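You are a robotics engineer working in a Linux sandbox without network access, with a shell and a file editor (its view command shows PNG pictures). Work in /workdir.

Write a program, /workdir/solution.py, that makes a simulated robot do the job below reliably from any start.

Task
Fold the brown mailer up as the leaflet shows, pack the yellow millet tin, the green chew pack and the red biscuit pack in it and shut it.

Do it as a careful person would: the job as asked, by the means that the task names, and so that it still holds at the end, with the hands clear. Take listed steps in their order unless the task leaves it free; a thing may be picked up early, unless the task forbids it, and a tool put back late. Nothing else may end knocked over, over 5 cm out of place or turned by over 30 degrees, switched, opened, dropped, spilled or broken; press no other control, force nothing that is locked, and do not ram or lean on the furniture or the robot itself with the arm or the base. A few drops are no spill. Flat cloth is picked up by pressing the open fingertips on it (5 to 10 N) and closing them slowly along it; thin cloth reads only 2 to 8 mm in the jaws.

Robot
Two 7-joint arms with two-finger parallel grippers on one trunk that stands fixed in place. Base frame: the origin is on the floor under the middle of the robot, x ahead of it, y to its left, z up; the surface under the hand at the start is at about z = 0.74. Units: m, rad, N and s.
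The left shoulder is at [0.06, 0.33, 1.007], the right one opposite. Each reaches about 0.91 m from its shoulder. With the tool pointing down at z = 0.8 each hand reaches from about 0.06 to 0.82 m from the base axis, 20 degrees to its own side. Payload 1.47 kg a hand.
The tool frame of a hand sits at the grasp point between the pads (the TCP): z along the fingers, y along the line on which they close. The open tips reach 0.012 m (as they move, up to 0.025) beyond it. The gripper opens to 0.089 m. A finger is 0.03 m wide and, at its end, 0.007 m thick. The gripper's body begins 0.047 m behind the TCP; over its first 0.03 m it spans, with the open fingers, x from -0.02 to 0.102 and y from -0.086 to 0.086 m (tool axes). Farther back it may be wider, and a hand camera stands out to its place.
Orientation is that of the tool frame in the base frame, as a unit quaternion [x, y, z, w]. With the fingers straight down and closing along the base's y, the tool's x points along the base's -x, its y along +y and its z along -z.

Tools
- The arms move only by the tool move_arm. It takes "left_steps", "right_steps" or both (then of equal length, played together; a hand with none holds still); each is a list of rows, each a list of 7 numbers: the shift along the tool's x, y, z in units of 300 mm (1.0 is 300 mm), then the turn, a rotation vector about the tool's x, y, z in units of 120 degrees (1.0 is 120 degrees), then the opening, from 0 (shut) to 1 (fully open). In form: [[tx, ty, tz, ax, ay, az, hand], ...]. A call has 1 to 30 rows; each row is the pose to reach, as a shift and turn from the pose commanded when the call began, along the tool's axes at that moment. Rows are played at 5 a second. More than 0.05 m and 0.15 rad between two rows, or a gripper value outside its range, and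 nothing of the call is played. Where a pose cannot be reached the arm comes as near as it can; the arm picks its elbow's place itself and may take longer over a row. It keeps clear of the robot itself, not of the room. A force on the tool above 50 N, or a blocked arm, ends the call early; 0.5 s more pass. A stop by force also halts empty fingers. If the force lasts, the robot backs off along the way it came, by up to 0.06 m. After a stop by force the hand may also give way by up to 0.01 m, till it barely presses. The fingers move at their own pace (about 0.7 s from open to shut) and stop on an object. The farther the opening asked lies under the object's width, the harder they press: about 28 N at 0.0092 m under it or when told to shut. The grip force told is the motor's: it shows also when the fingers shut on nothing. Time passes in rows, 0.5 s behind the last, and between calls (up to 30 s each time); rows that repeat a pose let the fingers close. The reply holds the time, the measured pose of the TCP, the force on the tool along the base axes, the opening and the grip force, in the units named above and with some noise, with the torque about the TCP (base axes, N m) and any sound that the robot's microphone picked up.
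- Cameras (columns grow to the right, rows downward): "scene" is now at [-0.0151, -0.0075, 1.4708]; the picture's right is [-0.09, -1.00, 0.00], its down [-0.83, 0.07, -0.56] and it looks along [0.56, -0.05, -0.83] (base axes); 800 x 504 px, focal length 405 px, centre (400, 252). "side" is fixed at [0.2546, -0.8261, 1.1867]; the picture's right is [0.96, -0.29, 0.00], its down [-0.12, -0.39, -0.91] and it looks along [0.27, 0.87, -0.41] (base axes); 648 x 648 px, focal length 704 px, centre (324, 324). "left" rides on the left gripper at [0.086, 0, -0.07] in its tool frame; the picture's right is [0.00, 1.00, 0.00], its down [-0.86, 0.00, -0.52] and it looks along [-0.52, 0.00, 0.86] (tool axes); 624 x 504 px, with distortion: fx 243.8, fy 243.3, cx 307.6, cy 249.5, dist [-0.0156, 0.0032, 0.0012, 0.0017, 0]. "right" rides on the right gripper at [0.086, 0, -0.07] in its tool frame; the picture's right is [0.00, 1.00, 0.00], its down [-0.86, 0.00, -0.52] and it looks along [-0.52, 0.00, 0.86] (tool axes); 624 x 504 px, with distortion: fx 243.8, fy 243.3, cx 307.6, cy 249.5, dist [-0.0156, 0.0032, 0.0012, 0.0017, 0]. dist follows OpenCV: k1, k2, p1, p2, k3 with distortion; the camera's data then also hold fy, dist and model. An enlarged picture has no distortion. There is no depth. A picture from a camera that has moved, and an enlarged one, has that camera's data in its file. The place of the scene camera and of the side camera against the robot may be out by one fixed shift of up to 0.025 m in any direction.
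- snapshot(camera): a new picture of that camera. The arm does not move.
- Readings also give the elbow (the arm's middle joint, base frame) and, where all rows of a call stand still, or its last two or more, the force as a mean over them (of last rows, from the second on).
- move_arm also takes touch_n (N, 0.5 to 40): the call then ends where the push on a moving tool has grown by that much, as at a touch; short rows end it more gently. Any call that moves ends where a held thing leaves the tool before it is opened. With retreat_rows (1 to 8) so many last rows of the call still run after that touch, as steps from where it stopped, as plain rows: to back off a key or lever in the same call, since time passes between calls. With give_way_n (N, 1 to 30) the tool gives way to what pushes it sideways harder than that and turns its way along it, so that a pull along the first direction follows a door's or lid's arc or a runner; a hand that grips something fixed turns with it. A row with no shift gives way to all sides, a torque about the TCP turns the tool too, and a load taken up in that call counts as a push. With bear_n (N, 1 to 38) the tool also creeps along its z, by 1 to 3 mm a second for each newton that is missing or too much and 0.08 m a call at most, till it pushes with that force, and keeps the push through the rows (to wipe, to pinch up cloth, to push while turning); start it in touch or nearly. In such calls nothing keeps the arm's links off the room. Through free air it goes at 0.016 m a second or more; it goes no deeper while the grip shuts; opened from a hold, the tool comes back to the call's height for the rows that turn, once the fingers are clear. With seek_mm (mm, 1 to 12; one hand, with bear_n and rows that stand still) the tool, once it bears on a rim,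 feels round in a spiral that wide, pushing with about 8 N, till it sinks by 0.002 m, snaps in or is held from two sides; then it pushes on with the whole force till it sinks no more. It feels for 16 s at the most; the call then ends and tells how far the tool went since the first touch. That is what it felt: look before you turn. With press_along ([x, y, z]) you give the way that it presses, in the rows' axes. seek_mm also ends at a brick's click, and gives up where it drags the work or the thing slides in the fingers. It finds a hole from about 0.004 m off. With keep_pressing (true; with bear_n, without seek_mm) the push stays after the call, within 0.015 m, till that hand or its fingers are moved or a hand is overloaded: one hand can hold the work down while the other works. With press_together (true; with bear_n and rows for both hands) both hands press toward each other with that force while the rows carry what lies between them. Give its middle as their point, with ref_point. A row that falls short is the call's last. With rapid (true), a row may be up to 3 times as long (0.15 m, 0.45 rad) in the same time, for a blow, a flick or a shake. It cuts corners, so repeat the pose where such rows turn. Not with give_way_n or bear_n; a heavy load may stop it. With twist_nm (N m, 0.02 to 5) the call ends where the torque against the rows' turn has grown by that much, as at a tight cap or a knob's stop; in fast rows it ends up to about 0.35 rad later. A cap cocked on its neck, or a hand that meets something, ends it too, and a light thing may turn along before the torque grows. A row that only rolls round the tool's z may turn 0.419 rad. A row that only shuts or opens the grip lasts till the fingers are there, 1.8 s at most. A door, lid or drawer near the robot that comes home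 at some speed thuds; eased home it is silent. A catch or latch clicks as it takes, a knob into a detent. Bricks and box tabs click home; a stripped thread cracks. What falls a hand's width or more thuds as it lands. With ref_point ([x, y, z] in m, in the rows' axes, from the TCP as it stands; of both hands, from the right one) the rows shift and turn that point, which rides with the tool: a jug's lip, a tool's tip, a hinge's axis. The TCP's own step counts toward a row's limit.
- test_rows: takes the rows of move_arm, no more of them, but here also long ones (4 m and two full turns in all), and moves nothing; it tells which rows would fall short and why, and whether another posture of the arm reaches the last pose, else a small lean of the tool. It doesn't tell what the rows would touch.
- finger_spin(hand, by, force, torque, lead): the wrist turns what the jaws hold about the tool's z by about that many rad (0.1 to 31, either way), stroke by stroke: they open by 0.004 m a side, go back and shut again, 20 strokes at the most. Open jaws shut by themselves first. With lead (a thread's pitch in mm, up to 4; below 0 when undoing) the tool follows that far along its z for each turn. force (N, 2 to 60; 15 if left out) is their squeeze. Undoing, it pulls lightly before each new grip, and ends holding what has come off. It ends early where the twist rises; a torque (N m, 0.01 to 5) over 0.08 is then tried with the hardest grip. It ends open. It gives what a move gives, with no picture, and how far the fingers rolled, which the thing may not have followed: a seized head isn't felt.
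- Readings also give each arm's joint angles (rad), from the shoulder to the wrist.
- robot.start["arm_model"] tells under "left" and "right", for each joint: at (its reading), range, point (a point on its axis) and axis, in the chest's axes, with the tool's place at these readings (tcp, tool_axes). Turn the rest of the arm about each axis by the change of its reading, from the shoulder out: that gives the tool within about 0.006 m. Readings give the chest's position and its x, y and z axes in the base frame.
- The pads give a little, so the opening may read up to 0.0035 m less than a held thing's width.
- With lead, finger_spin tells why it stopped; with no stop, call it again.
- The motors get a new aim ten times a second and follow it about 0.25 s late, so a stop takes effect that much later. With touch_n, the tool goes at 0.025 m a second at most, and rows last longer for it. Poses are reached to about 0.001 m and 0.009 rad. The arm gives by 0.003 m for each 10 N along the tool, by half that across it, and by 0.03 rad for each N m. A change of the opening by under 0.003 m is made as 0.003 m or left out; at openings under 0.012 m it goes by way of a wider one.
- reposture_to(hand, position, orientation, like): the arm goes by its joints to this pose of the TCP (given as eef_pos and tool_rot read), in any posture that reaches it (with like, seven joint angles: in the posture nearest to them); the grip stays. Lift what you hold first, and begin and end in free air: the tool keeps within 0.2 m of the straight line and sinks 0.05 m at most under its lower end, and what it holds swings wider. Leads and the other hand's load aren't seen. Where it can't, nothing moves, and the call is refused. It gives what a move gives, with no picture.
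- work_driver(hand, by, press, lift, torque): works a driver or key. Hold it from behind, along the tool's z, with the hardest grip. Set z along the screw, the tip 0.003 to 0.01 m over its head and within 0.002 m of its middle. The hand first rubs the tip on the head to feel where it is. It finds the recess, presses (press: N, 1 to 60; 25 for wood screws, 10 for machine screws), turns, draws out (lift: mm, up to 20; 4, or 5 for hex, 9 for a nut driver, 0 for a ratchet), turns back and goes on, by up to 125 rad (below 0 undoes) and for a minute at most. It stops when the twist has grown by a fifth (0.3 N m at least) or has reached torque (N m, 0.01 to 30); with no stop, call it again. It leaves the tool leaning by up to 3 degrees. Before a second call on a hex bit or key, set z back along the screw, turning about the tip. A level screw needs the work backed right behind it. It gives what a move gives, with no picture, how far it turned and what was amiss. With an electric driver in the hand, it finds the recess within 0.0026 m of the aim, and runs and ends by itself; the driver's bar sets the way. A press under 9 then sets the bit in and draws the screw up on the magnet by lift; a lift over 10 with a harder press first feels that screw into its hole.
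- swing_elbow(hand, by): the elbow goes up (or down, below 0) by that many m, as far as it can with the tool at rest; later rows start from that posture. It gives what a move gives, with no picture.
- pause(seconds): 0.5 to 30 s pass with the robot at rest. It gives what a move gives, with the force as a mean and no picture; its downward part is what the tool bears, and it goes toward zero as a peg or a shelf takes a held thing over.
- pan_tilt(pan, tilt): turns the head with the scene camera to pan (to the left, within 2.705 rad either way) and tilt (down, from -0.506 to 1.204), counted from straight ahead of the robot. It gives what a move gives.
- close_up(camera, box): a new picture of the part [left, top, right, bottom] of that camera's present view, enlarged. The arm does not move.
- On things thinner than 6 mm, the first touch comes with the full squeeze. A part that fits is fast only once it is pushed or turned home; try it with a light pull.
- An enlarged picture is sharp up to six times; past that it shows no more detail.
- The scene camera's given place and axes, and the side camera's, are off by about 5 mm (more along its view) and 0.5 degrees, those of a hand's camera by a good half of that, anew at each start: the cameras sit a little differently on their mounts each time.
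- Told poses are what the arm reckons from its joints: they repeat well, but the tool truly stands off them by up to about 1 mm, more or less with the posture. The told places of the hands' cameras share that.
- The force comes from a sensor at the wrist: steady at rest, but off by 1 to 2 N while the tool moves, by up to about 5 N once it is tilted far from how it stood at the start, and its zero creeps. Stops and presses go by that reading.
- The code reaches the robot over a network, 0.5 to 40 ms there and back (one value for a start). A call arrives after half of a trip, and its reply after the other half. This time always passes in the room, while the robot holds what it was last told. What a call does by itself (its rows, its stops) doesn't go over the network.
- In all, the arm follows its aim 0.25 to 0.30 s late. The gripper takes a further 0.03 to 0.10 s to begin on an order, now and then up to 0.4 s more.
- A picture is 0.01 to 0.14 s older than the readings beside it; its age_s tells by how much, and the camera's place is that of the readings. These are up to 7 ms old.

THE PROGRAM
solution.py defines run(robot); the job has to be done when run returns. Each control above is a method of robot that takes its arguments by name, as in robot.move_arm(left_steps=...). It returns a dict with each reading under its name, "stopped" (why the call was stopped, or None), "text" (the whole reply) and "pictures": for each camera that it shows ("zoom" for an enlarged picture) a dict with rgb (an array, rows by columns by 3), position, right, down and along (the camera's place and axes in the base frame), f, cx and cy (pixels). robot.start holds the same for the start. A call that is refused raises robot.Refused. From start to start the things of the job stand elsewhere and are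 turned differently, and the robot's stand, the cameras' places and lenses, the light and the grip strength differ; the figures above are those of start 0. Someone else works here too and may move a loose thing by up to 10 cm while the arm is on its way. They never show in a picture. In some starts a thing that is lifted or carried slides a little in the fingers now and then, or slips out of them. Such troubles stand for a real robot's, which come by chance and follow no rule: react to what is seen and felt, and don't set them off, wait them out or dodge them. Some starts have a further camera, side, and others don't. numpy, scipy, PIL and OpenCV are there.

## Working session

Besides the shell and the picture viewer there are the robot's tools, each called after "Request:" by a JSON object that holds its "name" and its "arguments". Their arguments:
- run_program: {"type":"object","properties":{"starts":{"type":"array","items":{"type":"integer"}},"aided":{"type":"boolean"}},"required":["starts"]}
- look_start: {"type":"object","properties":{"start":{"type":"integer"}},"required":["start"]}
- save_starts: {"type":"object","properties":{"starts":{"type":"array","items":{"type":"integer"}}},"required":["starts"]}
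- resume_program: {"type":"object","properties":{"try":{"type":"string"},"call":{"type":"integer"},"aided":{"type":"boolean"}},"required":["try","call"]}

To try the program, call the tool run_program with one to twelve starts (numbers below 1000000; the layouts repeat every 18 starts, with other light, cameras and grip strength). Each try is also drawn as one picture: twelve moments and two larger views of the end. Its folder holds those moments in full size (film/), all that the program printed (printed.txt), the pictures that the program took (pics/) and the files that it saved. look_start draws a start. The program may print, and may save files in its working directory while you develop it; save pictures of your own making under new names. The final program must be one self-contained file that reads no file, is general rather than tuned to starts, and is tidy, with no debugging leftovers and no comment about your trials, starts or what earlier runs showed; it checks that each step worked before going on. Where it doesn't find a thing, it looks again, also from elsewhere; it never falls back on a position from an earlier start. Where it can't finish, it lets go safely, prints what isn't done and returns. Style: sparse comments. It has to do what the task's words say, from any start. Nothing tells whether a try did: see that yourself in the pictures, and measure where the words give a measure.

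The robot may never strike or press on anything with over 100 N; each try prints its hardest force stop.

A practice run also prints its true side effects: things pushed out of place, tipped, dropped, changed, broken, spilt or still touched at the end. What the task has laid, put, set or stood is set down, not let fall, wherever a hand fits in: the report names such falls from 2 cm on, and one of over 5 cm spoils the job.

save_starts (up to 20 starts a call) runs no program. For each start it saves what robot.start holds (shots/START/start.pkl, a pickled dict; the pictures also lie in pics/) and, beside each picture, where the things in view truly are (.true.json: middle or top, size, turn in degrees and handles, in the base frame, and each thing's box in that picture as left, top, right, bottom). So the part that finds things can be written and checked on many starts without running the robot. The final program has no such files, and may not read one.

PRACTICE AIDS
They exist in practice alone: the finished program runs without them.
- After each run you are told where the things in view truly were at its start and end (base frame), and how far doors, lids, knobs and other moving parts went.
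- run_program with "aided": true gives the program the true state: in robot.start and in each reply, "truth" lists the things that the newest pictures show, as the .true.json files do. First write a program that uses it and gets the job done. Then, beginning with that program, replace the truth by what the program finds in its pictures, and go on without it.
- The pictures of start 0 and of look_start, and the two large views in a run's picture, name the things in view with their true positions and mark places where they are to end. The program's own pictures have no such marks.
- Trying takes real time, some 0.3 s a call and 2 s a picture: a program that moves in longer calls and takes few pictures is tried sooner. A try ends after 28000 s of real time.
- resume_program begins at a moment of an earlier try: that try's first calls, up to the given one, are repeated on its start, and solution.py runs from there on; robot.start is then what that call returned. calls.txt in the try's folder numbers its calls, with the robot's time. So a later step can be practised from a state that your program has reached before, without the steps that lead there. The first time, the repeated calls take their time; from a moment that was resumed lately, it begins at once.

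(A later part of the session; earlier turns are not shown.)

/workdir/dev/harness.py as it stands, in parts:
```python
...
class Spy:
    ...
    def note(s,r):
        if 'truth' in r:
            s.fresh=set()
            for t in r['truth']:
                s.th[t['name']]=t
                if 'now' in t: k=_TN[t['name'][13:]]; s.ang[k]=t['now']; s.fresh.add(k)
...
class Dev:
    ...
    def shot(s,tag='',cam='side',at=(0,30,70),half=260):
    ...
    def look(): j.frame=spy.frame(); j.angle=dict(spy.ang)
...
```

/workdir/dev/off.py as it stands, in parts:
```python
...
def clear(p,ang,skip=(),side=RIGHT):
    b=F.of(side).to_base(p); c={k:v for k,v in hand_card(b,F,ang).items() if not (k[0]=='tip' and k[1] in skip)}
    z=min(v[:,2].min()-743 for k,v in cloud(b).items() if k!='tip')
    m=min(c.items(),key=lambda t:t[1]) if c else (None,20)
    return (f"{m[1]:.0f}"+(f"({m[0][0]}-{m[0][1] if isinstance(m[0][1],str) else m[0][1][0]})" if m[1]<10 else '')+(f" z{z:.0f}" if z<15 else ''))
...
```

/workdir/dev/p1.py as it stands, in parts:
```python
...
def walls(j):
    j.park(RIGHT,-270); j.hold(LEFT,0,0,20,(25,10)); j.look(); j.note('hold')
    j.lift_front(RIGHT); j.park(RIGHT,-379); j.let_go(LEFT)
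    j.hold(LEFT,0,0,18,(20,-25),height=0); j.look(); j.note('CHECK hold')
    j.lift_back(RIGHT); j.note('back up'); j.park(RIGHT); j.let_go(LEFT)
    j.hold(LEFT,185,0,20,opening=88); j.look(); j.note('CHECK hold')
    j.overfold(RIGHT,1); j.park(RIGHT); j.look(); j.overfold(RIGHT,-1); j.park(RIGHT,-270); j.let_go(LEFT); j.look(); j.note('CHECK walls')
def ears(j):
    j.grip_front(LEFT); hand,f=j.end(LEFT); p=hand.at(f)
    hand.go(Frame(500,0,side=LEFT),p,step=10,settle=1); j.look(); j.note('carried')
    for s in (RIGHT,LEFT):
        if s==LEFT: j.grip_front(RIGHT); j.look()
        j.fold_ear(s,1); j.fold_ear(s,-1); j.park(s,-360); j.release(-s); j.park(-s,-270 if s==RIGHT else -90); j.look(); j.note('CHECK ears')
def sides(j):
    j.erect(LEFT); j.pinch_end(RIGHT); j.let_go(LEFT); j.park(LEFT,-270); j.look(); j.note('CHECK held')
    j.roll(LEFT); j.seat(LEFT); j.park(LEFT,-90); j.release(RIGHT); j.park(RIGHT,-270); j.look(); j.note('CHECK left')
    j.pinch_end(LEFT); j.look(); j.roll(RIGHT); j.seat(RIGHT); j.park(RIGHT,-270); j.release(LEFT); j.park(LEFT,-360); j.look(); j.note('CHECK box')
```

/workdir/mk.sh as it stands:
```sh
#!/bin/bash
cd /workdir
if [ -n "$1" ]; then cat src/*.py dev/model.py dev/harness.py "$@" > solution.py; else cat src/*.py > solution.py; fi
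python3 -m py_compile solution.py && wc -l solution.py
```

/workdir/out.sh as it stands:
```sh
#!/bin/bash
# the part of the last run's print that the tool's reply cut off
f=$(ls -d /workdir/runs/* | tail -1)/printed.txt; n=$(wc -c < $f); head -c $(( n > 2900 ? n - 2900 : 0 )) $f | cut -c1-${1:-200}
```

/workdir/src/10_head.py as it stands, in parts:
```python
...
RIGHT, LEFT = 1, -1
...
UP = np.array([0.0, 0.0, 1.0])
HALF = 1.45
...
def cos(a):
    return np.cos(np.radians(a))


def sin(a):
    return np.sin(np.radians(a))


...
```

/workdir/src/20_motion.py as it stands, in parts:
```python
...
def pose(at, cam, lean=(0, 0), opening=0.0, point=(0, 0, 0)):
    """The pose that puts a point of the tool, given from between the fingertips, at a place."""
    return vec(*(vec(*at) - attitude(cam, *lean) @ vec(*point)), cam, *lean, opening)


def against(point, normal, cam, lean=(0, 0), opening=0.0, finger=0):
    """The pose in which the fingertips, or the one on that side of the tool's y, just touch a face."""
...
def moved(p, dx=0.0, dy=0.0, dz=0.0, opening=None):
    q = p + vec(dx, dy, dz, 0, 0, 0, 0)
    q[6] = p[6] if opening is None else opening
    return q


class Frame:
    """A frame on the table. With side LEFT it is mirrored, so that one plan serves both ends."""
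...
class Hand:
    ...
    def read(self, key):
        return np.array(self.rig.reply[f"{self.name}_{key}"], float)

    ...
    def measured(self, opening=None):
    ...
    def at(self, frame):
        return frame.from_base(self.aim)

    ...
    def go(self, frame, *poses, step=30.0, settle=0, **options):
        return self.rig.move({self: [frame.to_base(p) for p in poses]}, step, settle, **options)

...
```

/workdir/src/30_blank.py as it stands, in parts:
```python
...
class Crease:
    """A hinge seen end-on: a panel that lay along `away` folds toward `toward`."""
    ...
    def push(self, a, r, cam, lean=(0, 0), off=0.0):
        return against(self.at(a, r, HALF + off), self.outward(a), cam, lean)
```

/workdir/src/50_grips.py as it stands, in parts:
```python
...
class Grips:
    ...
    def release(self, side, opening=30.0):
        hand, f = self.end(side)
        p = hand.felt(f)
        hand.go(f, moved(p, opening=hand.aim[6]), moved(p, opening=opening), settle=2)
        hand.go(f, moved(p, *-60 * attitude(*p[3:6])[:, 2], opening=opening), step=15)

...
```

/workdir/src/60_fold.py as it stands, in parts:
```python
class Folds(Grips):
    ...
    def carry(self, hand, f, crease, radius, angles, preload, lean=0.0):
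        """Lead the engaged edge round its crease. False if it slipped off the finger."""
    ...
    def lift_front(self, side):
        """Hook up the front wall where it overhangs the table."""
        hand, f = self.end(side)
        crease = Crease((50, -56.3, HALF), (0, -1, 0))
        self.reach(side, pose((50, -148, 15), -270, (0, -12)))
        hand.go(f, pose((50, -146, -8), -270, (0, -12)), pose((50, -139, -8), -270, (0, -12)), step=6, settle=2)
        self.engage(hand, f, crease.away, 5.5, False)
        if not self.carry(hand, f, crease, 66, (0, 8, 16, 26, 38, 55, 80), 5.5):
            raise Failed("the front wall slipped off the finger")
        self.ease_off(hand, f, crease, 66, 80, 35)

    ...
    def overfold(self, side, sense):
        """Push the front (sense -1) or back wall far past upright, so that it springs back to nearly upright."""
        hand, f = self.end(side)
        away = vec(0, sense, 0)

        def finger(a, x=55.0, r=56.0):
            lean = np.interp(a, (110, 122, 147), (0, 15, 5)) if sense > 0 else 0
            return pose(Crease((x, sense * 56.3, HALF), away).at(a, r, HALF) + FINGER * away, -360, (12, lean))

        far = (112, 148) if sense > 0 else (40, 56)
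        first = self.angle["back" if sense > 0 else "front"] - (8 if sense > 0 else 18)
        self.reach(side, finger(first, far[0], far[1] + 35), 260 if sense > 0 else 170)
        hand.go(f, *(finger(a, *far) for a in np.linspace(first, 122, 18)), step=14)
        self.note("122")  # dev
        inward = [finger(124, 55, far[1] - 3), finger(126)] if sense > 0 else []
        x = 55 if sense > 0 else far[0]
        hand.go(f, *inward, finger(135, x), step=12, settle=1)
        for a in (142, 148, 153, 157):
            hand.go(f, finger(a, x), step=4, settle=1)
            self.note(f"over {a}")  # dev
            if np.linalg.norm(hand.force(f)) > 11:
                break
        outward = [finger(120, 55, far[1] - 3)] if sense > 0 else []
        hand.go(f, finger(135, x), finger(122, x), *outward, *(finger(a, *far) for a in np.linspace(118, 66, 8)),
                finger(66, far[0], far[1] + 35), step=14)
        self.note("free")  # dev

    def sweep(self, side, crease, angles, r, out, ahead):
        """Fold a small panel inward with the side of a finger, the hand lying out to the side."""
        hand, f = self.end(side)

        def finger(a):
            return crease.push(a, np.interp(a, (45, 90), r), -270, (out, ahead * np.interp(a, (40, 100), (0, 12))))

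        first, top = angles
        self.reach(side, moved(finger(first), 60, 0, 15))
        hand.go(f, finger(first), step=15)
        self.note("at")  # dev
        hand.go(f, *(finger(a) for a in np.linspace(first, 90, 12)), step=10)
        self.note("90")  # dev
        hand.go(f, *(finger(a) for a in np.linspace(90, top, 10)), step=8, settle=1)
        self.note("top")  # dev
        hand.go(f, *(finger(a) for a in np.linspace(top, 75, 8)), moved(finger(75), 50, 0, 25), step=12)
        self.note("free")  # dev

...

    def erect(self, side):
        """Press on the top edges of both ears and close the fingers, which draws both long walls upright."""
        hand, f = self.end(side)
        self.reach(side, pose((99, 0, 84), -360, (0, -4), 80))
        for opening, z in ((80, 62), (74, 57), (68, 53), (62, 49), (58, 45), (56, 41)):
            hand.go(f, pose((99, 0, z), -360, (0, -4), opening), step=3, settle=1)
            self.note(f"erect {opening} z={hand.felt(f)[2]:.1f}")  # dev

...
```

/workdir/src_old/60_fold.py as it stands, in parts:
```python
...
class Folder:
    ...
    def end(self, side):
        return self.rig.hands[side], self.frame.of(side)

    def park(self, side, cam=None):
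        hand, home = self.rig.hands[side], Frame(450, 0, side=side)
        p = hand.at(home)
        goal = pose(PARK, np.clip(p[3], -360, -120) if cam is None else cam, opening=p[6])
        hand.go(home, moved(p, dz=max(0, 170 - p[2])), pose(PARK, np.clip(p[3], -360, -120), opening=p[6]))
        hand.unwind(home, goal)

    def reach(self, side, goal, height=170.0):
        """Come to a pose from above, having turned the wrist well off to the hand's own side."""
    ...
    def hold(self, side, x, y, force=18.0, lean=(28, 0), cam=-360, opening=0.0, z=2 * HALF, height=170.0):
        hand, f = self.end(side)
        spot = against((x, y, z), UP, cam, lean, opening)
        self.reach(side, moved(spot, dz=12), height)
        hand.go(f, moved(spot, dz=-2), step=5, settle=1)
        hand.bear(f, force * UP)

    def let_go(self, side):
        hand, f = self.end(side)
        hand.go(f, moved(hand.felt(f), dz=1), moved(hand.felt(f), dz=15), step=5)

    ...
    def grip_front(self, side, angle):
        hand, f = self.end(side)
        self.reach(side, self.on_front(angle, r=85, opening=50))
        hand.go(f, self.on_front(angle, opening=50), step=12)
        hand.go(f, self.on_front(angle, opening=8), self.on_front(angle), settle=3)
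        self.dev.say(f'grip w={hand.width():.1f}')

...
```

```bash
cd /workdir; ./out.sh 170
```

```text
layout 0
#9 dragged d[-61.1 -14.2]/-14.2  Fr[3.8 2.4 8.2] Fl[ 1.2 -1.4  7.1]
#15 dragged d[-15.2 -11.4]/-5.0  Fr[2.  2.3 6.3] Fl[ 2.1 -0.6  5.8]
#24 hold d[0. 0.]/0.0  Fl[-1.  -1.5 18.8]
#29 carry 8 rad=4.4 tan=2.3 d[0.2 1. ]/0.6 front=7 Fr[ 0.4 -4.7 -1.7] Fl[-0.3 -0.4 17.9]
#31 carry 16 rad=2.9 tan=4.1 d[0.4 1. ]/0.6 front=14 Fr[ 1.1 -3.9 -3.1] Fl[-0.2  0.4 17.6]
#33 carry 26 rad=4.9 tan=4.7 d[0.3 2.4]/1.1 front=23 Fr[ 2.6 -6.5 -2.1] Fl[ 0.3  2.  16.9]
#34 carry 38 rad=5.3 tan=4.1 d[0.3 2.8]/1.2 front=36 Fr[ 2.7 -6.7  0. ] Fl[ 0.6  2.3 16.7]
#35 carry 55 rad=2.2 tan=3.1 d[0.3 3. ]/1.2 front=55 Fr[ 0.6 -3.8  0. ] Fl[ 0.4  2.2 16.7]
#36 carry 80 rad=0.7 tan=3.5 d[0.3 3. ]/1.2 front=82 Fr[-1.2 -3.6  0.1] Fl[ 0.5  2.1 16.9]
#44 CHECK hold d[0. 0.]/0.0 front=39 Fl[-1.  -1.3 17.3]
#50 carry 1 rad=6.4 tan=0.3 d[-0.2  0. ]/-0.1  Fr[ 1.8  6.4 -0.2] Fl[-1.1 -1.2 16.9]
#51 carry 2.5 rad=6.4 tan=0.5 d[-0.2  0. ]/-0.1 back=2 lid=1 Rwing=1 Fr[ 2.8  6.4 -0.2] Fl[-1.2 -1.3 17.2]
#52 carry 6 rad=5.9 tan=0.6 d[-0.2 -0.2]/-0.2 back=4 lid=3 Rwing=2 Fr[2.9 6.  0. ] Fl[-1.4 -1.6 17.1]
#53 carry 14 rad=6.0 tan=1.3 d[-0.2 -0.4]/-0.2 back=9 lid=7 Rwing=6 Fr[2.7 6.2 0.2] Fl[-1.3 -1.3 17.1]
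#54 carry 25 rad=6.0 tan=2.2 d[-0.2 -0.6]/-0.2 back=16 lid=13 Fr[2.6 6.4 0.5] Fl[-1.3 -1.1 17.1]
#55 carry 38 rad=5.4 tan=2.0 d[-0.2 -0.6]/-0.2 back=28 Rwing=7 Fr[3.  5.5 1.7] Fl[-1.3 -1.2 17. ]
#57 rest d[-0.2 -0.8]/-0.1 back=8 lid=0 Rwing=-1 Fl[-1.2 -1.1 17. ]
#62 carry 17 rad=3.3 tan=0.9 d[-0.2 -0.8]/-0.3 back=15 lid=3 Rwing=2 Fr[0.9 3.5 0.1] Fl[-1.3 -1.2 17. ]
#63 carry 27 rad=3.9 tan=1.2 d[-0.2 -0.8]/-0.3 back=22 lid=7 Rwing=4 Fr[1.1 4.1 0.7] Fl[-1.4 -1.5 16.9]
#64 carry 38 rad=3.8 tan=1.9 d[-0.2 -0.6]/-0.3 back=30 lid=11 Rwing=6 Fr[1.  4.2 0.9] Fl[-1.2 -1.4 17.1]
#65 carry 50 rad=4.0 tan=1.9 d[-0.2 -0.6]/-0.3 back=42 Rwing=8 Fr[1.9 4.  1.8] Fl[-1.2 -1.4 17. ]
#67 carry 65 rad=1.9 tan=1.9 d[-0.2 -0.6]/-0.3 back=58 Fr[1.2 2.5 0.9] Fl[-1.3 -1.4 16.6]
#68 carry 85 rad=-0.1 tan=1.2 d[-0.  -0.6]/-0.5 back=80 lid=9 Rwing=6 Fr[ 0.5  1.2 -0.2] Fl[-1.1 -1.4 16.7]
#69 carry 105 rad=-0.1 tan=1.0 d[-0.  -0.6]/-0.5 back=103 lid=8 Fr[-0.3  1.   0.2] Fl[-1.1 -1.5 16.8] !r:body-flap5
#70 back up d[-0.  -0.6]/-0.5 back=44 lid=1 Rwing=1 Fl[-1.3 -1.5 17.1]
#76 CHECK hold d[0. 0.]/0.0 front=39 back=44 Fl[-0.3 -1.4 20.1]
#78 122 d[0.1 0.1]/-0.1 lid=6 Rwing=6 Fr[-0.1  1.1  0.5] Fl[-0.4 -1.5 19.6]
#80 over 142 d[-0.  -0.7]/0.2 LbE=-3 RbE=-3 back=138 lid=1 Rwing=1 Fr[1.2 4.2 4.3] Fl[-0.3 -1.8 19.8]
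#81 over 148 d[-0.  -0.7]/0.2 LbE=-7 RbE=-7 back=140 Fr[1.1 5.2 8. ] Fl[-0.5 -1.7 19.8]
#82 over 153 d[-0.  -0.7]/0.2 LbE=-13 RbE=-13 back=143 Fr[ 2.3  4.1 12.7] Fl[-0.3 -1.6 19.8]
#84 free d[ 0.1 -0.8]/0.1 LbE=-1 RbE=-1 back=78 Fl[-0.1 -1.8 19.7]
#88 122 d[-1.7 16.2]/4.1 tilt1 front=108 Fr[ 0.8 -2.6 -0.1] Fl[ 2.6  0.1 17. ]
#90 over 142 d[-2.2 17.4]/4.4 front=126 Fr[ 0.2 -1.3  3.2] Fl[ 2.5  0.  17.1]
#91 over 148 d[-2.2 17.4]/4.4 front=131 Fr[ 0.4 -1.7  3.7] Fl[ 2.4  0.1 17.1]
#92 over 153 d[-2.2 17.4]/4.4 RfE=-1 LfE=-1 front=136 Fr[ 1.  -2.1  6.4] Fl[ 2.3  0.  17. ]
#93 over 157 d[-2.4 17.5]/4.2 RfE=-4 LfE=-4 front=139 Fr[ 1.9 -2.5  9.5] Fl[ 2.6 -0.2 17. ]
#94 free d[-2.4 17.5]/4.2 RfE=-1 LfE=-1 front=76 Fl[ 2.5 -0.2 17.3]
  >>#97 stopped in row 5 (left hand): the held thing left the tool; the commanded pose is now the measured one
#98 CHECK walls d[0. 0.]/0.0 front=76 back=77
#103 carried d[0. 0.]/0.0 front=90 back=72 Fl[ 1.2 -0.5  2.2] !l:link-front7
#105 at d[ 1.2 -0. ]/-0.7  Fl[0.8 0.8 1.6] !r:link-Rwing2 !l:link-front7
#106 90 d[-0.8 -7.7]/-1.9 tilt5 Router=-7 Rtop=4 Rinner=2 front=96 RbE=22 back=112 lid=-12 Fr[18.8 16.   5.2] Fl[-15.8 -10.4  10.5] !r:link-Rwing4 !l:link-front7,body-fla
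#107 top d[ 0.2 -5.2]/-1.6 Router=-0 Rtop=0 front=91 RbE=2 back=120 lid=-15 Rwing=7 Fr[5.9 4.  7.5] Fl[-6.4 -6.7  3.2] !r:link-back5,link-lid7,link-RbE0,body-RbE0,link-Rw
#108 free d[0.6 0.4]/-0.3 RbE=8 back=76 Rwing=1 !l:link-front7
#110 at d[ 0.6 -0.2]/-0.3 lid=-4 !l:link-front7
#111 90 d[0.2 0.2]/0.0 RfE=88 back=74 !l:link-front7
#112 top d[ 0.6 -0.2]/-0.3 RfE=164 !r:cam-RbE0,cam-Rwing1 !l:link-front7
#113 free d[ 0.6 -0.2]/-0.3 RfE=85 !l:link-front7
#119 CHECK ears d[0. 0.]/0.0 RfE=85 LbE=-2 front=76 RbE=8 back=72 lid=-4 flap=-1
#125 at d[-0.6  0.2]/0.0 front=90 back=71 !r:link-front7 !l:link-Lwing3
#126 90 d[0.2 0.2]/-0.4 Ltop=1 Louter=-1 LbE=87 back=92 Fr[1.8 0.  0.8] !r:link-front8
#127 top d[-0.   0.8]/-0.8 tilt1 LbE=150 back=68 Fr[1.5 1.1 1.5] Fl[-2.  -0.3  0.3] !r:link-front8 !l:cam-Lwing0
#128 free d[-0.6 -0.2]/-0.2 tilt1 LbE=78 Lwing=1 back=66 Fr[ 0.2 -0.4  1.4] !r:link-front8
#130 at d[-0.6 -0.2]/-0.2 tilt1  Fr[ 0.2 -0.5  1.6] !r:link-front8
#131 90 d[-0.2 -0.2]/-0.3 LfE=88 Fr[1.2 0.1 1.7] Fl[-1.1  0.1  0.3] !r:link-front8
#132 top d[-0.8 -0.6]/-0.1 LfE=164 Fr[ 0.2 -0.9  1.1] !r:link-front8 !l:cam-Lwing0
#133 free d[-0.8 -0.2]/-0.2 tilt1 LfE=86 Fr[0.  0.  1.5] !r:link-front8
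#139 CHECK ears d[0. 0.]/0.0 Louter=0 RfE=85 LfE=86 LbE=78 front=76 RbE=8 back=67 lid=-4 Fl[-0.9  0.4  0.5]
#141 erect 80 z=65.5 d[ 0.2 -0.3]/-0.1 fro
```

```bash
cd /workdir
cat > dev/c2.py <<'E'
exec(open('/workdir/dev/off.py').read())
def finger(sense,a,K):
    r,h,out,fr,wall=(np.interp(a,(-30,40,90,165),k) for k in K)
    c=Crease((95,sense*(56.3+h*cos(wall)),HALF+h*sin(wall)),(1,0,0),(0,-sense*sin(wall),cos(wall)))
    return c.push(a,r,-270,(out,fr))
for sense,name,K in ((1,'back ear',((50,46,44,44),(28,28,40,47),(55,55,63,69),(0,0,-8,-12),(76,88,88,74))),
                     (1,'back ear',((54,47,45,45),(30,30,42,47),(57,57,65,70),(0,0,-6,-12),(74,88,88,74))),
                     (-1,'front ear',((50,46,44,44),(28,28,36,40),(55,55,60,63),(0,0,-3,-5),(74,88,88,74)))):
  print(name)
  for a in (-30,0,30,60,90,120,145,165):
    p=finger(sense,a,K); o=[]
    for wall in ((65,78) if a<0 else (78,92) if a<=90 else (62,75,90)):
        ang={'back':wall if sense>0 else 66,'front':76 if sense>0 else wall,(name,1):min(max(a,0),155)}
        if sense<0: ang['back ear',1]=78
        o.append(clear(p,ang,[(name,1)]))
    print('  ',a,p[:3],o)
for fr in (40,47,52): print('holdB',fr,[clear(against((0,y,2.9),UP,-360,(20,-25)),{'back':100,'lid':9,'front':fr},['floor']) for y in (0,5)])
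for fr in (85,95): print('holdF',fr,[clear(against((0,y,2.9),UP,-360,(25,10)),{'front':fr},['floor']) for y in (0,10)])
for w in (76,85,90): print('holdE',w,[clear(against((x,0,2.9),UP,-360,(l,0)),{'back':w,'front':w,('back ear',1):80,('front ear',1):80},['floor']) for x,l in ((0,25),(15,20),(20,15))])
E
python3 dev/c2.py
```

```text
back ear
   -30 [130.8  99.9  19.4] ['8(link-wing) z9', '17 z9']
   0 [143.3  77.4  26.5] ['19', '19']
   30 [143.5  48.9  30. ] ['19', '19']
   60 [127.9  24.3  35.4] ['20', '18']
   90 [100.   13.7  43. ] ['20', '20']
   120 [80.8 19.7 49.5] ['19', '18', '20']
   145 [65.9 31.5 53. ] ['7(cam-wing)', '7(cam-wing)', '8(tip-back)']
   165 [56.5 44.  53.9] ['0(cam-wing)', '8(tip-back)', '0(tip-back)']
back ear
   -30 [134.5 102.6  19.4] ['14 z6', '20 z6']
   0 [146.   78.3  28. ] ['20 z15', '20 z15']
   30 [144.7  48.4  32.1] ['19', '19']
   60 [128.2  23.4  37.4] ['19', '19']
   90 [99.6 12.8 45. ] ['20', '20']
   120 [80.3 19.  50.8] ['19', '18', '20']
   145 [65.2 31.  53.7] ['6(cam-wing)', '8(cam-wing)', '8(tip-back)']
   165 [55.5 43.7 54. ] ['0(cam-wing)', '9(tip-back)', '0(tip-back)']
front ear
   -30 [ 130.9 -100.3   18. ] ['14 z7', '20 z7']
   0 [143.3 -77.9  26.1] ['19', '19']
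   30 [143.5 -49.1  30. ] ['19', '19']
   60 [127.5 -24.   33.8] ['20', '20']
   90 [ 99.6 -13.6  39. ] ['11', '11']
   120 [ 82.9 -17.8  44.5] ['20', '20', '20']
   145 [ 67.4 -28.1  47.4] ['20', '20', '9(tip-front)']
   165 [ 56.7 -41.3  47.4] ['17', '9(tip-front)', '0(tip-front)']
holdB 40 ['13', '8(link-lid)']
holdB 47 ['11', '8(link-lid)']
holdB 52 ['8(link-front)', '8(link-lid)']
holdF 85 ['19', '20']
holdF 95 ['9(link-front)', '18']
holdE 76 ['4(cam-front ear)', '12', '16']
holdE 85 ['1(cam-front ear)', '6(link-front)', '6(link-front)']
holdE 90 ['1(link-front)', '1(link-front)', '1(link-front)']
```

```bash
cd /workdir && cat > dev/c2.py <<'E'
exec(open('/workdir/dev/off.py').read())
def finger(sense,a,K):
    r,h,out,fr,wall=(np.interp(a,(0,40,90,165),k) for k in K)
    c=Crease((95,sense*(56.3+h*cos(wall)),HALF+h*sin(wall)),(1,0,0),(0,-sense*sin(wall),cos(wall)))
    return c.push(a,r,-270,(out,fr))
for fr in (0,-4,-8):
  for out,r in ((66,44),(72,44),(72,40)):
    K=((48,46,44,r),(30,29,40,46),(55,55,63,out),(0,0,fr/2,fr),(78,88,88,74))
    print(fr,out,r,[[clear(finger(1,a,K),{'back':w,'lid':-4,('back ear',1):min(a,155)},[('back ear',1),'back']) for w in (62,75,88)] for a in (120,145,165)])
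print([clear(moved(finger(1,0,K),dx,20,dz),{'back':w,'lid':-4}) for w in (62,70,80) for dx,dz in ((0,0),(30,8),(60,15))])
E
python3 dev/c2.py
```

```text
0 66 44 [['11', '16', '16'], ['1(cam-wing)', '17', '4(body-wing)'], ['1(cam-wing)', '10(body-wing)', '0(tip-lid)']]
0 72 44 [['13', '19', '16'], ['3(cam-wing)', '20', '4(body-wing)'], ['6(cam-wing)', '10(body-wing)', '0(tip-lid)']]
0 72 40 [['14', '20', '15'], ['5(cam-wing)', '20', '3(body-wing)'], ['8(cam-wing)', '10(body-wing)', '0(tip-wing)']]
-4 66 44 [['13', '15', '20'], ['0(cam-wing)', '12', '8(body-wing)'], ['0(cam-wing)', '14', '0(body-wing)']]
-4 72 44 [['15', '18', '20'], ['3(cam-wing)', '16', '8(body-wing)'], ['0(cam-wing)', '13', '0(body-wing)']]
-4 72 40 [['16', '19', '19'], ['5(cam-wing)', '18', '7(body-wing)'], ['2(cam-wing)', '14', '0(tip-lid)']]
-8 66 44 [['15', '15', '20'], ['2(cam-wing)', '7(cam-wing)', '12'], ['0(cam-wing)', '15', '0(body-wing)']]
-8 72 44 [['17', '18', '20'], ['5(cam-wing)', '11', '12'], ['0(cam-wing)', '14', '0(body-wing)']]
-8 72 40 [['18', '19', '20'], ['8(cam-wing)', '14', '10'], ['1(cam-wing)', '15', '0(body-wing)']]
['6(tip-back ear)', '20', '20', '12', '20', '20', '20', '20', '20']
```

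```bash
cd /workdir && python3 - <<'E'
s=open('src/60_fold.py').read()
a=s.index('    def sweep('); b=s.index('    def erect(')
s=s[:a]+'''    def sweep(self, side, finger, behind, top):
        """Fold a small panel inward with the side of a finger, the hand lying out to the side."""
        hand, f = self.end(side)
        start = moved(finger(0), dy=behind)
        self.reach(side, moved(start, 60, 0, 15))
        hand.go(f, start, step=15)
        self.note("at")  # dev
        hand.go(f, *(finger(a) for a in np.linspace(0, 90, 10)), step=10)
        self.note("90")  # dev
        hand.go(f, *(finger(a) for a in np.linspace(90, top, 10)), step=8, settle=1)
        self.note("top")  # dev
        hand.go(f, *(finger(a) for a in np.linspace(top, 72, 8)), moved(finger(72), 50, 0, 25), step=12)
        self.note("free")  # dev

    def fold_ear(self, side, sense):
        """An ear is first pushed low down and far out, since else its wall gives way in its stead."""
        def finger(a):
            r, h, out, wall = (np.interp(a, (0, 40, 90, 165), values) for values in (
                (48, 46, 44, 42), (30, 29, 40, 46), (55, 55, 63, 72), (78, 88, 88, 72)))
            hinge = (95, sense * (56.3 + h * cos(wall)), HALF + h * sin(wall))
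            crease = Crease(hinge, (1, 0, 0), (0, -sense * sin(wall), cos(wall)))
            return crease.push(a, r, -270, (out, -a / 50))

        self.sweep(side, finger, 25 * sense, 165)

    def fold_wing(self, side):
        crease = Crease((87.4, 57.5, 124), (1, 0, 0), (0, -1, 0))
        self.sweep(side, lambda a: crease.push(a, 45, -270, (75, -a / 25)), 32, 182)

'''+s[b:]
s=s.replace("far = (112, 148) if sense > 0 else (40, 56)","far = (112, 148) if sense > 0 else (-35, 56)")
s=s.replace("(0, 8, 16, 26, 38, 55, 80), 5.5)","(0, 8, 16, 26, 38, 55, 92), 5.5)").replace("66, 80, 35)","66, 92, 40)")
open('src/60_fold.py','w').write(s)
s=open('dev/p1.py').read()
a=s.index('def ears('); b=s.index('def sides(')
s=s[:a]+'''def carry(j):
    j.grip_front(LEFT); hand,f=j.end(LEFT); p=hand.at(f)
    hand.go(Frame(500,0,side=LEFT),p,step=10,settle=1); j.look(); j.note('carried')
def ears(j):
    j.release(LEFT)
    for s in (RIGHT,LEFT):
        j.look(); j.hold(-s,18,0,14,(16,0),height=110); j.look()
        j.fold_ear(s,1); j.fold_ear(s,-1); j.park(s,-360); j.let_go(-s); j.park(-s,-270 if s==RIGHT else -90); j.look(); j.note('CHECK ears')
'''+s[b:]
s=s.replace("j.hold(LEFT,0,0,20,(25,10))","j.hold(LEFT,0,8,20,(25,10))")
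open('dev/p1.py','w').write(s)
E
cat > dev/t1.py <<'E'
def run(robot):
    j,spy=start(robot)
    ears(j); sides(j); j.dev.shot('box',at=(0,0,90),half=220)
E
./mk.sh dev/p1.py dev/t1.py; sed -n 102,104p runs/033_start0/calls.txt
```

```text
774 solution.py
102 204.3 s move_arm
103 206.8 s move_arm
104 211.4 s move_arm
```

Request:
{"name": "resume_program", "arguments": {"try": "033_start0", "call": 103, "aided": true}}

```text
start 0: the program crashed; ended at 410 s after 86 calls; force stops 0; side effects: none; picture: runs/034_start0/film.png
truly, at the start (base frame, m): brown mailer middle [0.453, -0.07, 0.741], turned -69.0 degrees; yellow millet tin middle [0.6, 0.274, 0.748], turned 97.0 degrees; brown mailer inside top [0.457, -0.068, 0.743], turned -69.0 degrees; green chew pack middle [0.386, -0.354, 0.748], turned 30.0 degrees; red biscuit pack middle [0.571, -0.404, 0.748], turned -151.0 degrees; brown mailer left wall top middle [0.393, 0.087, 0.741], turned to 0.0 degrees (shut 90.0, open 0.0); brown mailer left inner wall middle [0.38, 0.12, 0.741], turned to 0.0 degrees (shut 90.0, open 0.0); brown mailer left outer wall middle [0.406, 0.053, 0.741], turned to -0.0 degrees (shut 90.0, open 0.0); brown mailer right front ear middle [0.414, -0.213, 0.741], turned to -0.0 degrees (shut 90.0, open 0.0); brown mailer left front ear middle [0.328, 0.011, 0.741], turned to -0.0 degrees (shut 90.0, open 0.0); brown mailer left back ear middle [0.493, 0.074, 0.741], turned to 0.0 degrees (shut 90.0, open 0.0); brown mailer right outer wall middle [0.501, -0.192, 0.741], turned to -0.0 degrees (shut 90.0, open 0.0); brown mailer right wall top middle [0.514, -0.226, 0.741], turned to 0.0 degrees (shut 90.0, open 0.0); brown mailer right inner wall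 middle [0.527, -0.26, 0.741], turned to 0.0 degrees (shut 90.0, open 0.0); brown mailer front wall middle [0.37, -0.102, 0.741], turned to 0.0 degrees (shut 90.0, open 0.0); brown mailer left lid wing middle [0.579, 0.098, 0.741], turned to 0.0 degrees (shut 90.0, open 0.0)
truly, at the end (base frame, m): brown mailer middle [0.503, 0.002, 0.741], turned -90.0 degrees; yellow millet tin middle [0.6, 0.274, 0.748], turned 97.0 degrees; brown mailer inside top [0.507, 0.002, 0.743], turned -90.0 degrees; green chew pack middle [0.386, -0.354, 0.748], turned 30.0 degrees; red biscuit pack middle [0.571, -0.404, 0.748], turned -151.0 degrees; brown mailer left back ear middle [0.545, 0.11, 0.777], turned to 59.0 degrees (shut 90.0, open 0.0); brown mailer left front ear middle [0.46, 0.109, 0.777], turned to 59.8 degrees (shut 90.0, open 0.0); brown mailer left outer wall middle [0.503, 0.133, 0.742], turned to 0.3 degrees (shut 90.0, open 0.0); brown mailer left wall top middle [0.503, 0.169, 0.744], turned to 27.4 degrees (shut 90.0, open 0.0); brown mailer left lid wing middle [0.586, 0.113, 0.859], turned to -0.2 degrees (shut 90.0, open 0.0); brown mailer left inner wall middle [0.503, 0.201, 0.76], turned to 0.3 degrees (shut 90.0, open 0.0); brown mailer back wall middle [0.566, 0.002, 0.774], turned to 77.7 degrees (shut 90.0, open 0.0); brown mailer front wall middle [0.438, 0.002, 0.773], turned to 76.2 degrees (shut 90.0, open 0.0); brown mailer lid middle [0.586, 0.002, 0.859], turned to -1.3 degrees (shut 90.0, open 0.0); brown mailer right front ear middle [0.462, -0.099, 0.778], turned to 75.9 degrees (shut 90.0, open 0.0); brown mailer right back ear middle [0.542, -0.1, 0.778], turned to 75.2 degrees (shut 90.0, open 0.0)
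truly, parts that move: brown mailer left wall top turns from 90 (shut) to 0 (open) degrees: 0 at the start, -0.5 to 27.5 on the way, 27.4 at the end; brown mailer left inner wall turns from 90 (shut) to 0 (open) degrees: 0 at the start, 0 to 11 on the way, 0.3 at the end; brown mailer left outer wall turns from 90 (shut) to 0 (open) degrees: -0 at the start, -0.1 to 1.4 on the way, 0.3 at the end; brown mailer right front ear turns from 90 (shut) to 0 (open) degrees: -0 at the start, -4.1 to 147.6 on the way, 75.9 at the end; brown mailer left front ear turns from 90 (shut) to 0 (open) degrees: -0 at the start, -4.1 to 148.8 on the way, 59.8 at the end; brown mailer left back ear turns from 90 (shut) to 0 (open) degrees: 0 at the start, -13.2 to 146.3 on the way, 59 at the end; brown mailer right outer wall turns from 90 (shut) to 0 (open) degrees: -0 at the start, -0 to 1.5 on the way, 0.5 at the end; brown mailer right wall top turns from 90 (shut) to 0 (open) degrees: 0 at the start, 0 to 0.5 on the way, 0.4 at the end
34 top d[0. 0.]/0.0 front=56 LfE=149 Fr[ 0.6 -0.7 12.3] Fl[-0.   0.9  0.3]
#35 free d[0. 0.]/0.0 front=62 LfE=77 Fr[ 0.9 -0.8 12.4]
#40 CHECK ears d[0. 0.]/0.0 front=62 LfE=77 back=58 LbE=76 RfE=76 RbE=75
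#42 erect 80 z=65.8 d[-0.1 -0.1]/-0.2 front=70 back=60 Fl[-0.9 -0.1  5. ]
#43 erect 74 z=60.1 d[-0.1 -0.1]/-0.2 front=77 back=70 Fl[-0.9 -0.2  4.6]
#44 erect 68 z=57.5 d[-0.1 -0.1]/-0.2 front=81 back=74 Fl[-1.  -0.1  6.5]
#45 erect 62 z=52.8 d[-0.1 -0.1]/-0.2 front=87 back=81 Fl[-1.  -0.1  6. ] !l:link-lid5,link-Lwing2
#46 erect 58 z=50.3 d[-0.1 -0.1]/-0.2 front=90 back=84 LbE=77 Fl[-0.8 -0.2  6.7] !l:link-lid4,link-Lwing0
#47 erect 56 z=48.3 d[-0.1 -0.1]/-0.2 front=92 back=85 lid=-3 Fl[-1.6 -0.4 10.3] !l:link-lid5,link-Lwing0
#50 pinch w=3.0 d[-0.1 -0.2]/-0.3 RfE=90 RbE=90 Fr[ 0.1 -1.3  3.5] Fl[-0.2 -0.2  9.4] !l:link-lid5,link-Lwing0
#53 CHECK held d[0. 0.]/0.0 front=92 LfE=72 back=86 LbE=74 lid=-2 RfE=90 RbE=90 Fr[-0.2  0.4  2.7]
#57 under d[-1.4  1.1]/-0.1 tilt2 Louter=1 Ltop=12 Linner=11 Router=2 Fr[0.  0.5 3.1] Fl[-0.8 -0.1 -1.1]
#58 outer d[-1.2  0.6]/-0.2  Fr[-0.7 -0.2  3.3]
#59 top d[-1.2  0.4]/-0.1  Fr[-0.6 -0.1  3.5]
#60 inner w=16.3 d[-0.6 -0.6]/0.5 LfE=61 Ltop=28 LbE=69 Fr[-0.7  0.2  2.9] Fl[0.2 0.7 6.4] !aa18 !l:link-LfE0
#61 pinch w=0.0 d[-0.2 -1.7]/1.1 LfE=70 Linner=0 Fr[-0.3  0.4  2.9] Fl[-0.9  1.2  7.8] !aa21 !l:link-LfE0
#73 seat z=27.4 d[-0.1  0.6]/-0.4 LfE=61 LbE=59 Fr[ 0.4 -1.   5.8] Fl[-1.4 -2.2 14.4] !aa16 !l:link-LfE1
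#74 seat z=27.3 d[-0.1  0.9]/-0.4  Fr[0.2 0.3 4.4] Fl[-1.5 -2.4 23.7] !aa16 !l:link-LfE1
#76 seat z=27.7 d[-0.1  0.6]/-0.4 LfE=58 Fr[ 0.2 -0.8  4.5] Fl[0.8 1.  3.7] !aa17 !l:link-LfE1
#83 CHECK left d[0. 0.]/0.0 front=76 LfE=60 Louter=0 back=78 Ltop=27 LbE=59 RfE=76 RbE=75
#86 pinch w=0.0 d[-0.1 -0.3]/-0.1 
Traceback (most recent call last):
  File "solution.py", line 774, in run
    ears(j); sides(j); j.dev.shot('box',at=(0,0,90),half=220)
             ~~~~~^^^
  File "solution.py", line 771, in sides
    j.pinch_end(LEFT); j.look(); j.roll(RIGHT); j.seat(RIGHT); j.park(RIGHT,-270); j.release(LEFT); j.park(LEFT,-360); j.look(); j.note('CHECK box')
    ~~~~~~~~~~~^^^^^^
  File "solution.py", line 363, in pinch_end
    raise Failed("missed the end of the box")
<run_path>.Failed: missed the end of the box
```

```bash
cd /workdir; ./out.sh 150
```

```text
layout 0
#8 at d[0. 0.]/0.0 front=76 back=72 Rwing=1 Fl[-1.  -0.7 14.1]
#9 90 d[0.2 0. ]/-0.0 back=78 RbE=88 Fl[-0.9 -0.6 14.2]
#10 top d[0.2 0. ]/-0.0 back=54 RbE=145 Fl[-1.1 -0.5 14.3] !r:cam-Rwing0
#11 free d[0.2 0. ]/-0.0 back=58 RbE=75 Fl[-1.2 -0.5 14.2]
#13 at d[0.4 0. ]/-0.0  Fl[-0.7 -0.6 14.2]
#14 90 d[0.4 0.4]/-0.0 RfE=88 Fr[ 0.8 -0.4  0.3] Fl[-0.9 -0.3 14.3]
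#15 top d[0.4 0.4]/-0.0 front=56 RfE=148 Fl[-0.7 -0.4 14.2]
#16 free d[0.4 0.4]/-0.0 front=62 R
```

```bash
cd /workdir
python3 - <<'E'
s=open('src/60_fold.py').read()
s=s.replace('''            r, h, out, wall = (np.interp(a, (0, 40, 90, 165), values) for values in (
                (48, 46, 44, 42), (30, 29, 40, 46), (55, 55, 63, 72), (78, 88, 88, 72)))
            hinge = (95, sense * (56.3 + h * cos(wall)), HALF + h * sin(wall))
            crease = Crease(hinge, (1, 0, 0), (0, -sense * sin(wall), cos(wall)))
            return crease.push(a, r, -270, (out, -a / 50))

        self.sweep(side, finger, 25 * sense, 165)''','''            wall = np.interp(a, (0, 40, 90, 168), (78, 86, 86, 70)) if sense > 0 else 90
            hinge = (95, sense * (56.3 + 31 * cos(wall)), HALF + 31 * sin(wall))
            crease = Crease(hinge, (1, 0, 0), (0, -sense * sin(wall), cos(wall)))
            return crease.push(a, 47, -270, (np.interp(a, (40, 90), (55, 60)), 0))

        self.sweep(side, finger, 25 * sense, 168)''')
s=s.replace('''        self.reach(side, pose((99, 0, 84), -360, (0, -4), 80))
        for opening, z in ((80, 62), (74, 57), (68, 53), (62, 49), (58, 45), (56, 41)):
            hand.go(f, pose((99, 0, z), -360, (0, -4), opening), step=3, settle=1)''','''        self.reach(side, pose((98, 0, 84), -360, (0, -2), 84))
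        for y, z, opening in ((0, 62, 84), (-1, 57, 76), (-2, 53, 68), (-3, 49, 62), (-4, 45, 58)):
            hand.go(f, pose((98, y, z), -360, (0, -2), opening), step=3, settle=1)''')
open('src/60_fold.py','w').write(s)
s=open('dev/p1.py').read()
a=s.index('def ears('); b=s.index('def sides(')
s=s[:a]+'''def ears(j):
    for s in (RIGHT,LEFT):
        if s==LEFT: j.grip_front(RIGHT); j.look()
        j.fold_ear(s,1); j.fold_ear(s,-1); j.park(s,-360); j.release(-s); j.park(-s,-270 if s==RIGHT else -90); j.look(); j.note('CHECK ears')
'''+s[b:]
open('dev/p1.py','w').write(s)
E
cat > dev/t1.py <<'E'
def run(robot):
    j,spy=start(robot); h=j.rig.hands[LEFT]; h.aim=h.measured(0.0)
    ears(j); sides(j); j.dev.shot('box',at=(0,0,90),half=220)
E
./mk.sh dev/p1.py dev/t1.py
```

```text
772 solution.py
```

Request:
{"name": "resume_program", "arguments": {"try": "033_start0", "call": 103, "aided": true}}

```text
start 0: the program ran to its end; ended at 471 s after 119 calls; force stops 0; side effects: none; picture: runs/035_start0/film.png
truly, at the start (base frame, m): brown mailer middle [0.453, -0.07, 0.741], turned -69.0 degrees; yellow millet tin middle [0.6, 0.274, 0.748], turned 97.0 degrees; brown mailer inside top [0.457, -0.068, 0.743], turned -69.0 degrees; green chew pack middle [0.386, -0.354, 0.748], turned 30.0 degrees; red biscuit pack middle [0.571, -0.404, 0.748], turned -151.0 degrees; brown mailer left wall top middle [0.393, 0.087, 0.741], turned to 0.0 degrees (shut 90.0, open 0.0); brown mailer left inner wall middle [0.38, 0.12, 0.741], turned to 0.0 degrees (shut 90.0, open 0.0); brown mailer left outer wall middle [0.406, 0.053, 0.741], turned to -0.0 degrees (shut 90.0, open 0.0); brown mailer right front ear middle [0.414, -0.213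, 0.741], turned to -0.0 degrees (shut 90.0, open 0.0); brown mailer left front ear middle [0.328, 0.011, 0.741], turned to -0.0 degrees (shut 90.0, open 0.0); brown mailer left back ear middle [0.493, 0.074, 0.741], turned to 0.0 degrees (shut 90.0, open 0.0); brown mailer right outer wall middle [0.501, -0.192, 0.741], turned to -0.0 degrees (shut 90.0, open 0.0); brown mailer right wall top middle [0.514, -0.226, 0.741], turned to 0.0 degrees (shut 90.0, open 0.0); brown mailer right inner wall middle [0.527, -0.26, 0.741], turned to 0.0 degrees (shut 90.0, open 0.0); brown mailer front wall middle [0.37, -0.102, 0.741], turned to 0.0 degrees (shut 90.0, open 0.0); brown mailer left lid wing middle [0.579, 0.098, 0.741], turned to 0.0 degrees (shut 90.0, open 0.0)
truly, at the end (base frame, m): brown mailer middle [0.505, -0.075, 0.741], turned -90.0 degrees; yellow millet tin middle [0.6, 0.274, 0.748], turned 97.0 degrees; brown mailer inside top [0.509, -0.074, 0.743], turned -90.0 degrees; green chew pack middle [0.386, -0.354, 0.748], turned 30.0 degrees; red biscuit pack middle [0.571, -0.404, 0.748], turned -151.0 degrees; brown mailer right lid wing middle [0.602, -0.186, 0.856], turned to 1.1 degrees (shut 90.0, open 0.0); brown mailer right front ear middle [0.464, -0.177, 0.778], turned to 71.9 degrees (shut 90.0, open 0.0); brown mailer right back ear middle [0.549, -0.177, 0.779], turned to 72.0 degrees (shut 90.0, open 0.0); brown mailer right wall top middle [0.505, -0.242, 0.742], turned to 0.1 degrees (shut 90.0, open 0.0); brown mailer tuck flap middle [0.631, -0.074, 0.934], turned to -0.0 degrees (shut 90.0, open 0.0); brown mailer right inner wall middle [0.505, -0.278, 0.742], turned to 0.0 degrees (shut 90.0, open 0.0); brown mailer right outer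 wall middle [0.505, -0.206, 0.741], turned to -0.0 degrees (shut 90.0, open 0.0); brown mailer left inner wall middle [0.504, 0.089, 0.79], turned to 61.2 degrees (shut 90.0, open 0.0); brown mailer lid middle [0.602, -0.074, 0.855], turned to -0.4 degrees (shut 90.0, open 0.0); brown mailer front wall middle [0.44, -0.075, 0.773], turned to 76.2 degrees (shut 90.0, open 0.0); brown mailer left wall top middle [0.504, 0.091, 0.756], turned to 27.2 degrees (shut 90.0, open 0.0)
truly, parts that move: brown mailer left wall top turns from 90 (shut) to 0 (open) degrees: 0 at the start, -0.4 to 68.5 on the way, 27.2 at the end; brown mailer left inner wall turns from 90 (shut) to 0 (open) degrees: 0 at the start, 0 to 116.5 on the way, 61.2 at the end; brown mailer left outer wall turns from 90 (shut) to 0 (open) degrees: -0 at the start, -1.4 to 90.3 on the way, 10.6 at the end; brown mailer right front ear turns from 90 (shut) to 0 (open) degrees: -0 at the start, -0.9 to 166.1 on the way, 71.9 at the end; brown mailer left front ear turns from 90 (shut) to 0 (open) degrees: -0 at the start, -0.9 to 167.5 on the way, 68.2 at the end; brown mailer left back ear turns from 90 (shut) to 0 (open) degrees: 0 at the start, -1 to 160.4 on the way, 65 at the end; brown mailer right outer wall turns from 90 (shut) to 0 (open) degrees: -0 at the start, -0 to 0.9 on the way, -0 at the end; brown mailer right wall top turns from 90 (shut) to 0 (open) degrees: 0 at the start, 0 to 0.2 on the way, 0.1 at the end
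2]/-0.1  Fl[ 0.1 -2.4 12.4] !l:link-lid3,link-Lwing0
#45 pinch w=3.0 d[0.2 0.1]/-0.3 RfE=90 RbE=90 Fr[ 2.6 -0.5  1.7] Fl[-0.  -3.3 12.2] !l:link-lid3,link-Lwing0
  >>#46 stopped in row 5 (left hand): the held thing left the tool; the commanded pose is now the measured one
#49 CHECK held d[0. 0.]/0.0 front=92 LfE=86 back=86 LbE=83 lid=-2 RfE=90 RbE=90 Fr[ 0.  -1.1  3.8]
#53 under d[-0.9  0.3]/-0.1 Louter=10 Ltop=6 Linner=5 Fr[ 0.8 -2.4  5.6] Fl[-1.   0.3 -0.7] !r:body-Rwing8 !l:link-Linner8
#54 outer d[-0.9  0.7]/0.1 LfE=90 Louter=89 LbE=89 Fr[ 0.2 -0.1  4.5] !r:body-Rwing8
#55 top d[-0.6  0.7]/0.1 Louter=90 Ltop=68 Linner=22 Fr[ 1.  -0.4  5.5] Fl[-2.4 -0.8  4.2]
  >>#56 stopped in row 19 (left hand): the held thing left the tool; the commanded pose is now the measured one
#57 inner w=16.3 d[-0.3  0.4]/0.4 Ltop=63 Linner=108 Fr[ 1.4 -2.2  5. ] Fl[-1.2  0.3  3.3] !aa19 !l:link-Louter4,link-Ltop5,body-Ltop6,body-Linner7
#58 pinch w=9.1 d[-0.3  0.7]/0.1 Linner=116 Fr[ 1.2 -1.5  5.6] Fl[-0.8 -0.3  3. ] !aa21 !r:body-Rwing8 !l:link-LfE8,link-Louter4,link-Ltop4,body-Ltop6,link-Linner4,body-Linner7
#64 seat z=69.2 d[-2.6  0. ]/0.4 LfE=88 Louter=52 Ltop=42 Linner=78 Fr[-1.1  0.9  3.7] Fl[ 0.5 -1.2 13. ] !aa12
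#66 seat z=69.1 d[-2.6  0. ]/0.4 Ltop=38 LbE=90 Linner=82 Fr[-0.5 -0.4  6.3] Fl[-0.6 -0.6 24.8] !aa15
#70 seat z=69.6 d[-2.6  0. ]/0.4 LbE=88 Fr[-0.6 -0.2  5.7] Fl[0.6 0.2 2.6] !aa12
#77 CHECK left d[0. 0.]/0.0 front=76 LfE=87 Louter=51 back=78 Ltop=36 LbE=83 RfE=86 Linner=64 RbE=83
#80 pinch w=2.7 d[75.4  1.7]/0.4 LfE=68 Louter=0 back=76 Ltop=28 LbE=65 Linner=61 !l:link-Linner5
#84 under d[0.1 0.3]/-0.4  Fl[ 0.2 -0.4  2.4] !l:link-Linner5
#85 outer d[0.1 0.3]/-0.4 Ltop=27 Linner=63 Fl[0.2 0.2 3.3] !l:link-Linner5
#86 top d[0.  0.5]/-0.3  Fl[0.2 0.1 3.2] !l:link-Linner5
#87 inner w=16.3 d[-0.1  0.4]/-0.4 front=73 RbE=86 Fl[-0.7  0.   3.2] !r:link-RfE5 !l:link-Linner5
#88 pinch w=3.0 d[-0.2  0.6]/-0.1 RfE=90 RbE=90 Fr[ 0.5 -0.8  2.5] Fl[-0.6  0.   3.8] !r:link-RfE4 !l:link-Linner5
#100 seat z=29.9 d[ 0.1 -6.4]/-2.4 front=86 Ltop=26 RfE=83 Linner=64 RbE=83 Fr[0.5 4.5 5.8] Fl[-0.4 -1.8  1.2] !r:link-RfE7 !l:link-Linner5
#106 seat z=24.5 d[-0.3 -6.7]/-2.2 front=90 Louter=-1 RfE=74 RbE=73 Fr[ 1.8  0.2 25. ] Fl[-0.5 -2.7  1.5] !r:link-RfE5 !l:link-Linner5
#110 seat z=24.0 d[-0.3 -6.4]/-2.5 RfE=72 Fr[0.4 1.1 2.9] Fl[-0.5 -1.7  3.4] !r:link-RfE5 !l:link-Linner5
#117 CHECK box d[0. 0.]/0.0 front=76 LfE=68 Louter=11 back=70 Ltop=27 LbE=65 lid=-0 RfE=72 Linner=61 RbE=72
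```

```bash
cd /workdir; ./out.sh 150
```

```text
layout 0
#2 at d[0.6 0.2]/-0.6 front=90 back=72 Rwing=1 Fl[-1.4  0.3  1.1] !l:link-front7
#3 90 d[ 0.2 -0. ]/-0.7 back=84 RbE=89 Fr[1.  0.4 0.1] Fl[-2.   0.   1.4] !l:link-front7
#4 top d[0. 1.]/0.0 back=62 RbE=160 Fl[-2.1  0.6  0.7] !r:cam-Rwing6 !l:link-front7
#5 free d[0.4 1. ]/-0.1 back=64 RbE=83 Fl[-2.5  0.6  0.6] !l:link-front7
#7 at d[1.4 0.2]/-0.6  Fl[-1.   0.6  1. ] !l:link-front7
#8 90 d[0.6 0.2]/-0.1 RfE=89 Fl[-2.1  1.3  0.6] !l:link-front7
#9 top d[ 1.  -0.8]/-0.7 RfE=166 Fl[-2.7  0.2  1.1] !l:link-front7
#10 free d[ 1.4 -0.6]/-0.3 RfE=86 Fl[-0.5  1.  -0.4] !l:link-front7
#16 CHECK ears d[0. 0.]/0.0 front=76 back=65 RfE=86 RbE=83 Fl[-1.1  1.3 -2.5]
#22 at d[0.4 0. ]/0.1 front=90 back=66 !r:link-front7
#23 90 d[0.6 0. ]/0.1 back=85 LbE=89 Fl[-1.1 -0.2  0. ] !r:link-front7
#24 top d[0.8 0.4]/-0.2 back=62 LbE=160 Fr[0.5 0.8 0.2] Fl[-0.5 -0.8  0.2] !r:link-front7 !l:cam-Lwing4
#25 free d[0.4 0. ]/0.1 back=63 LbE=83 !r:link-front7
#27 at d[0.4 0. ]/0.1 back=64 !r:link-front7
#28 90 d[1.  0.2]/0.0 LfE=88 Fr[ 1.2  0.5 -0.5] Fl[-1.  -0.5  0.4] !r:link-front7
#29 top d[ 0.4 -0.6]/0.3 LfE=168 back=66 !r:link-front7 !l:link-LfE8
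#30 free d[0.4 0. ]/0.1 LfE=87 !r:link-front7
#36 CHECK ears d[0. 0.]/0.0 front=76 LfE=87 back=68 LbE=83 RfE=86 RbE=83
#38 erect 84 z=66
```

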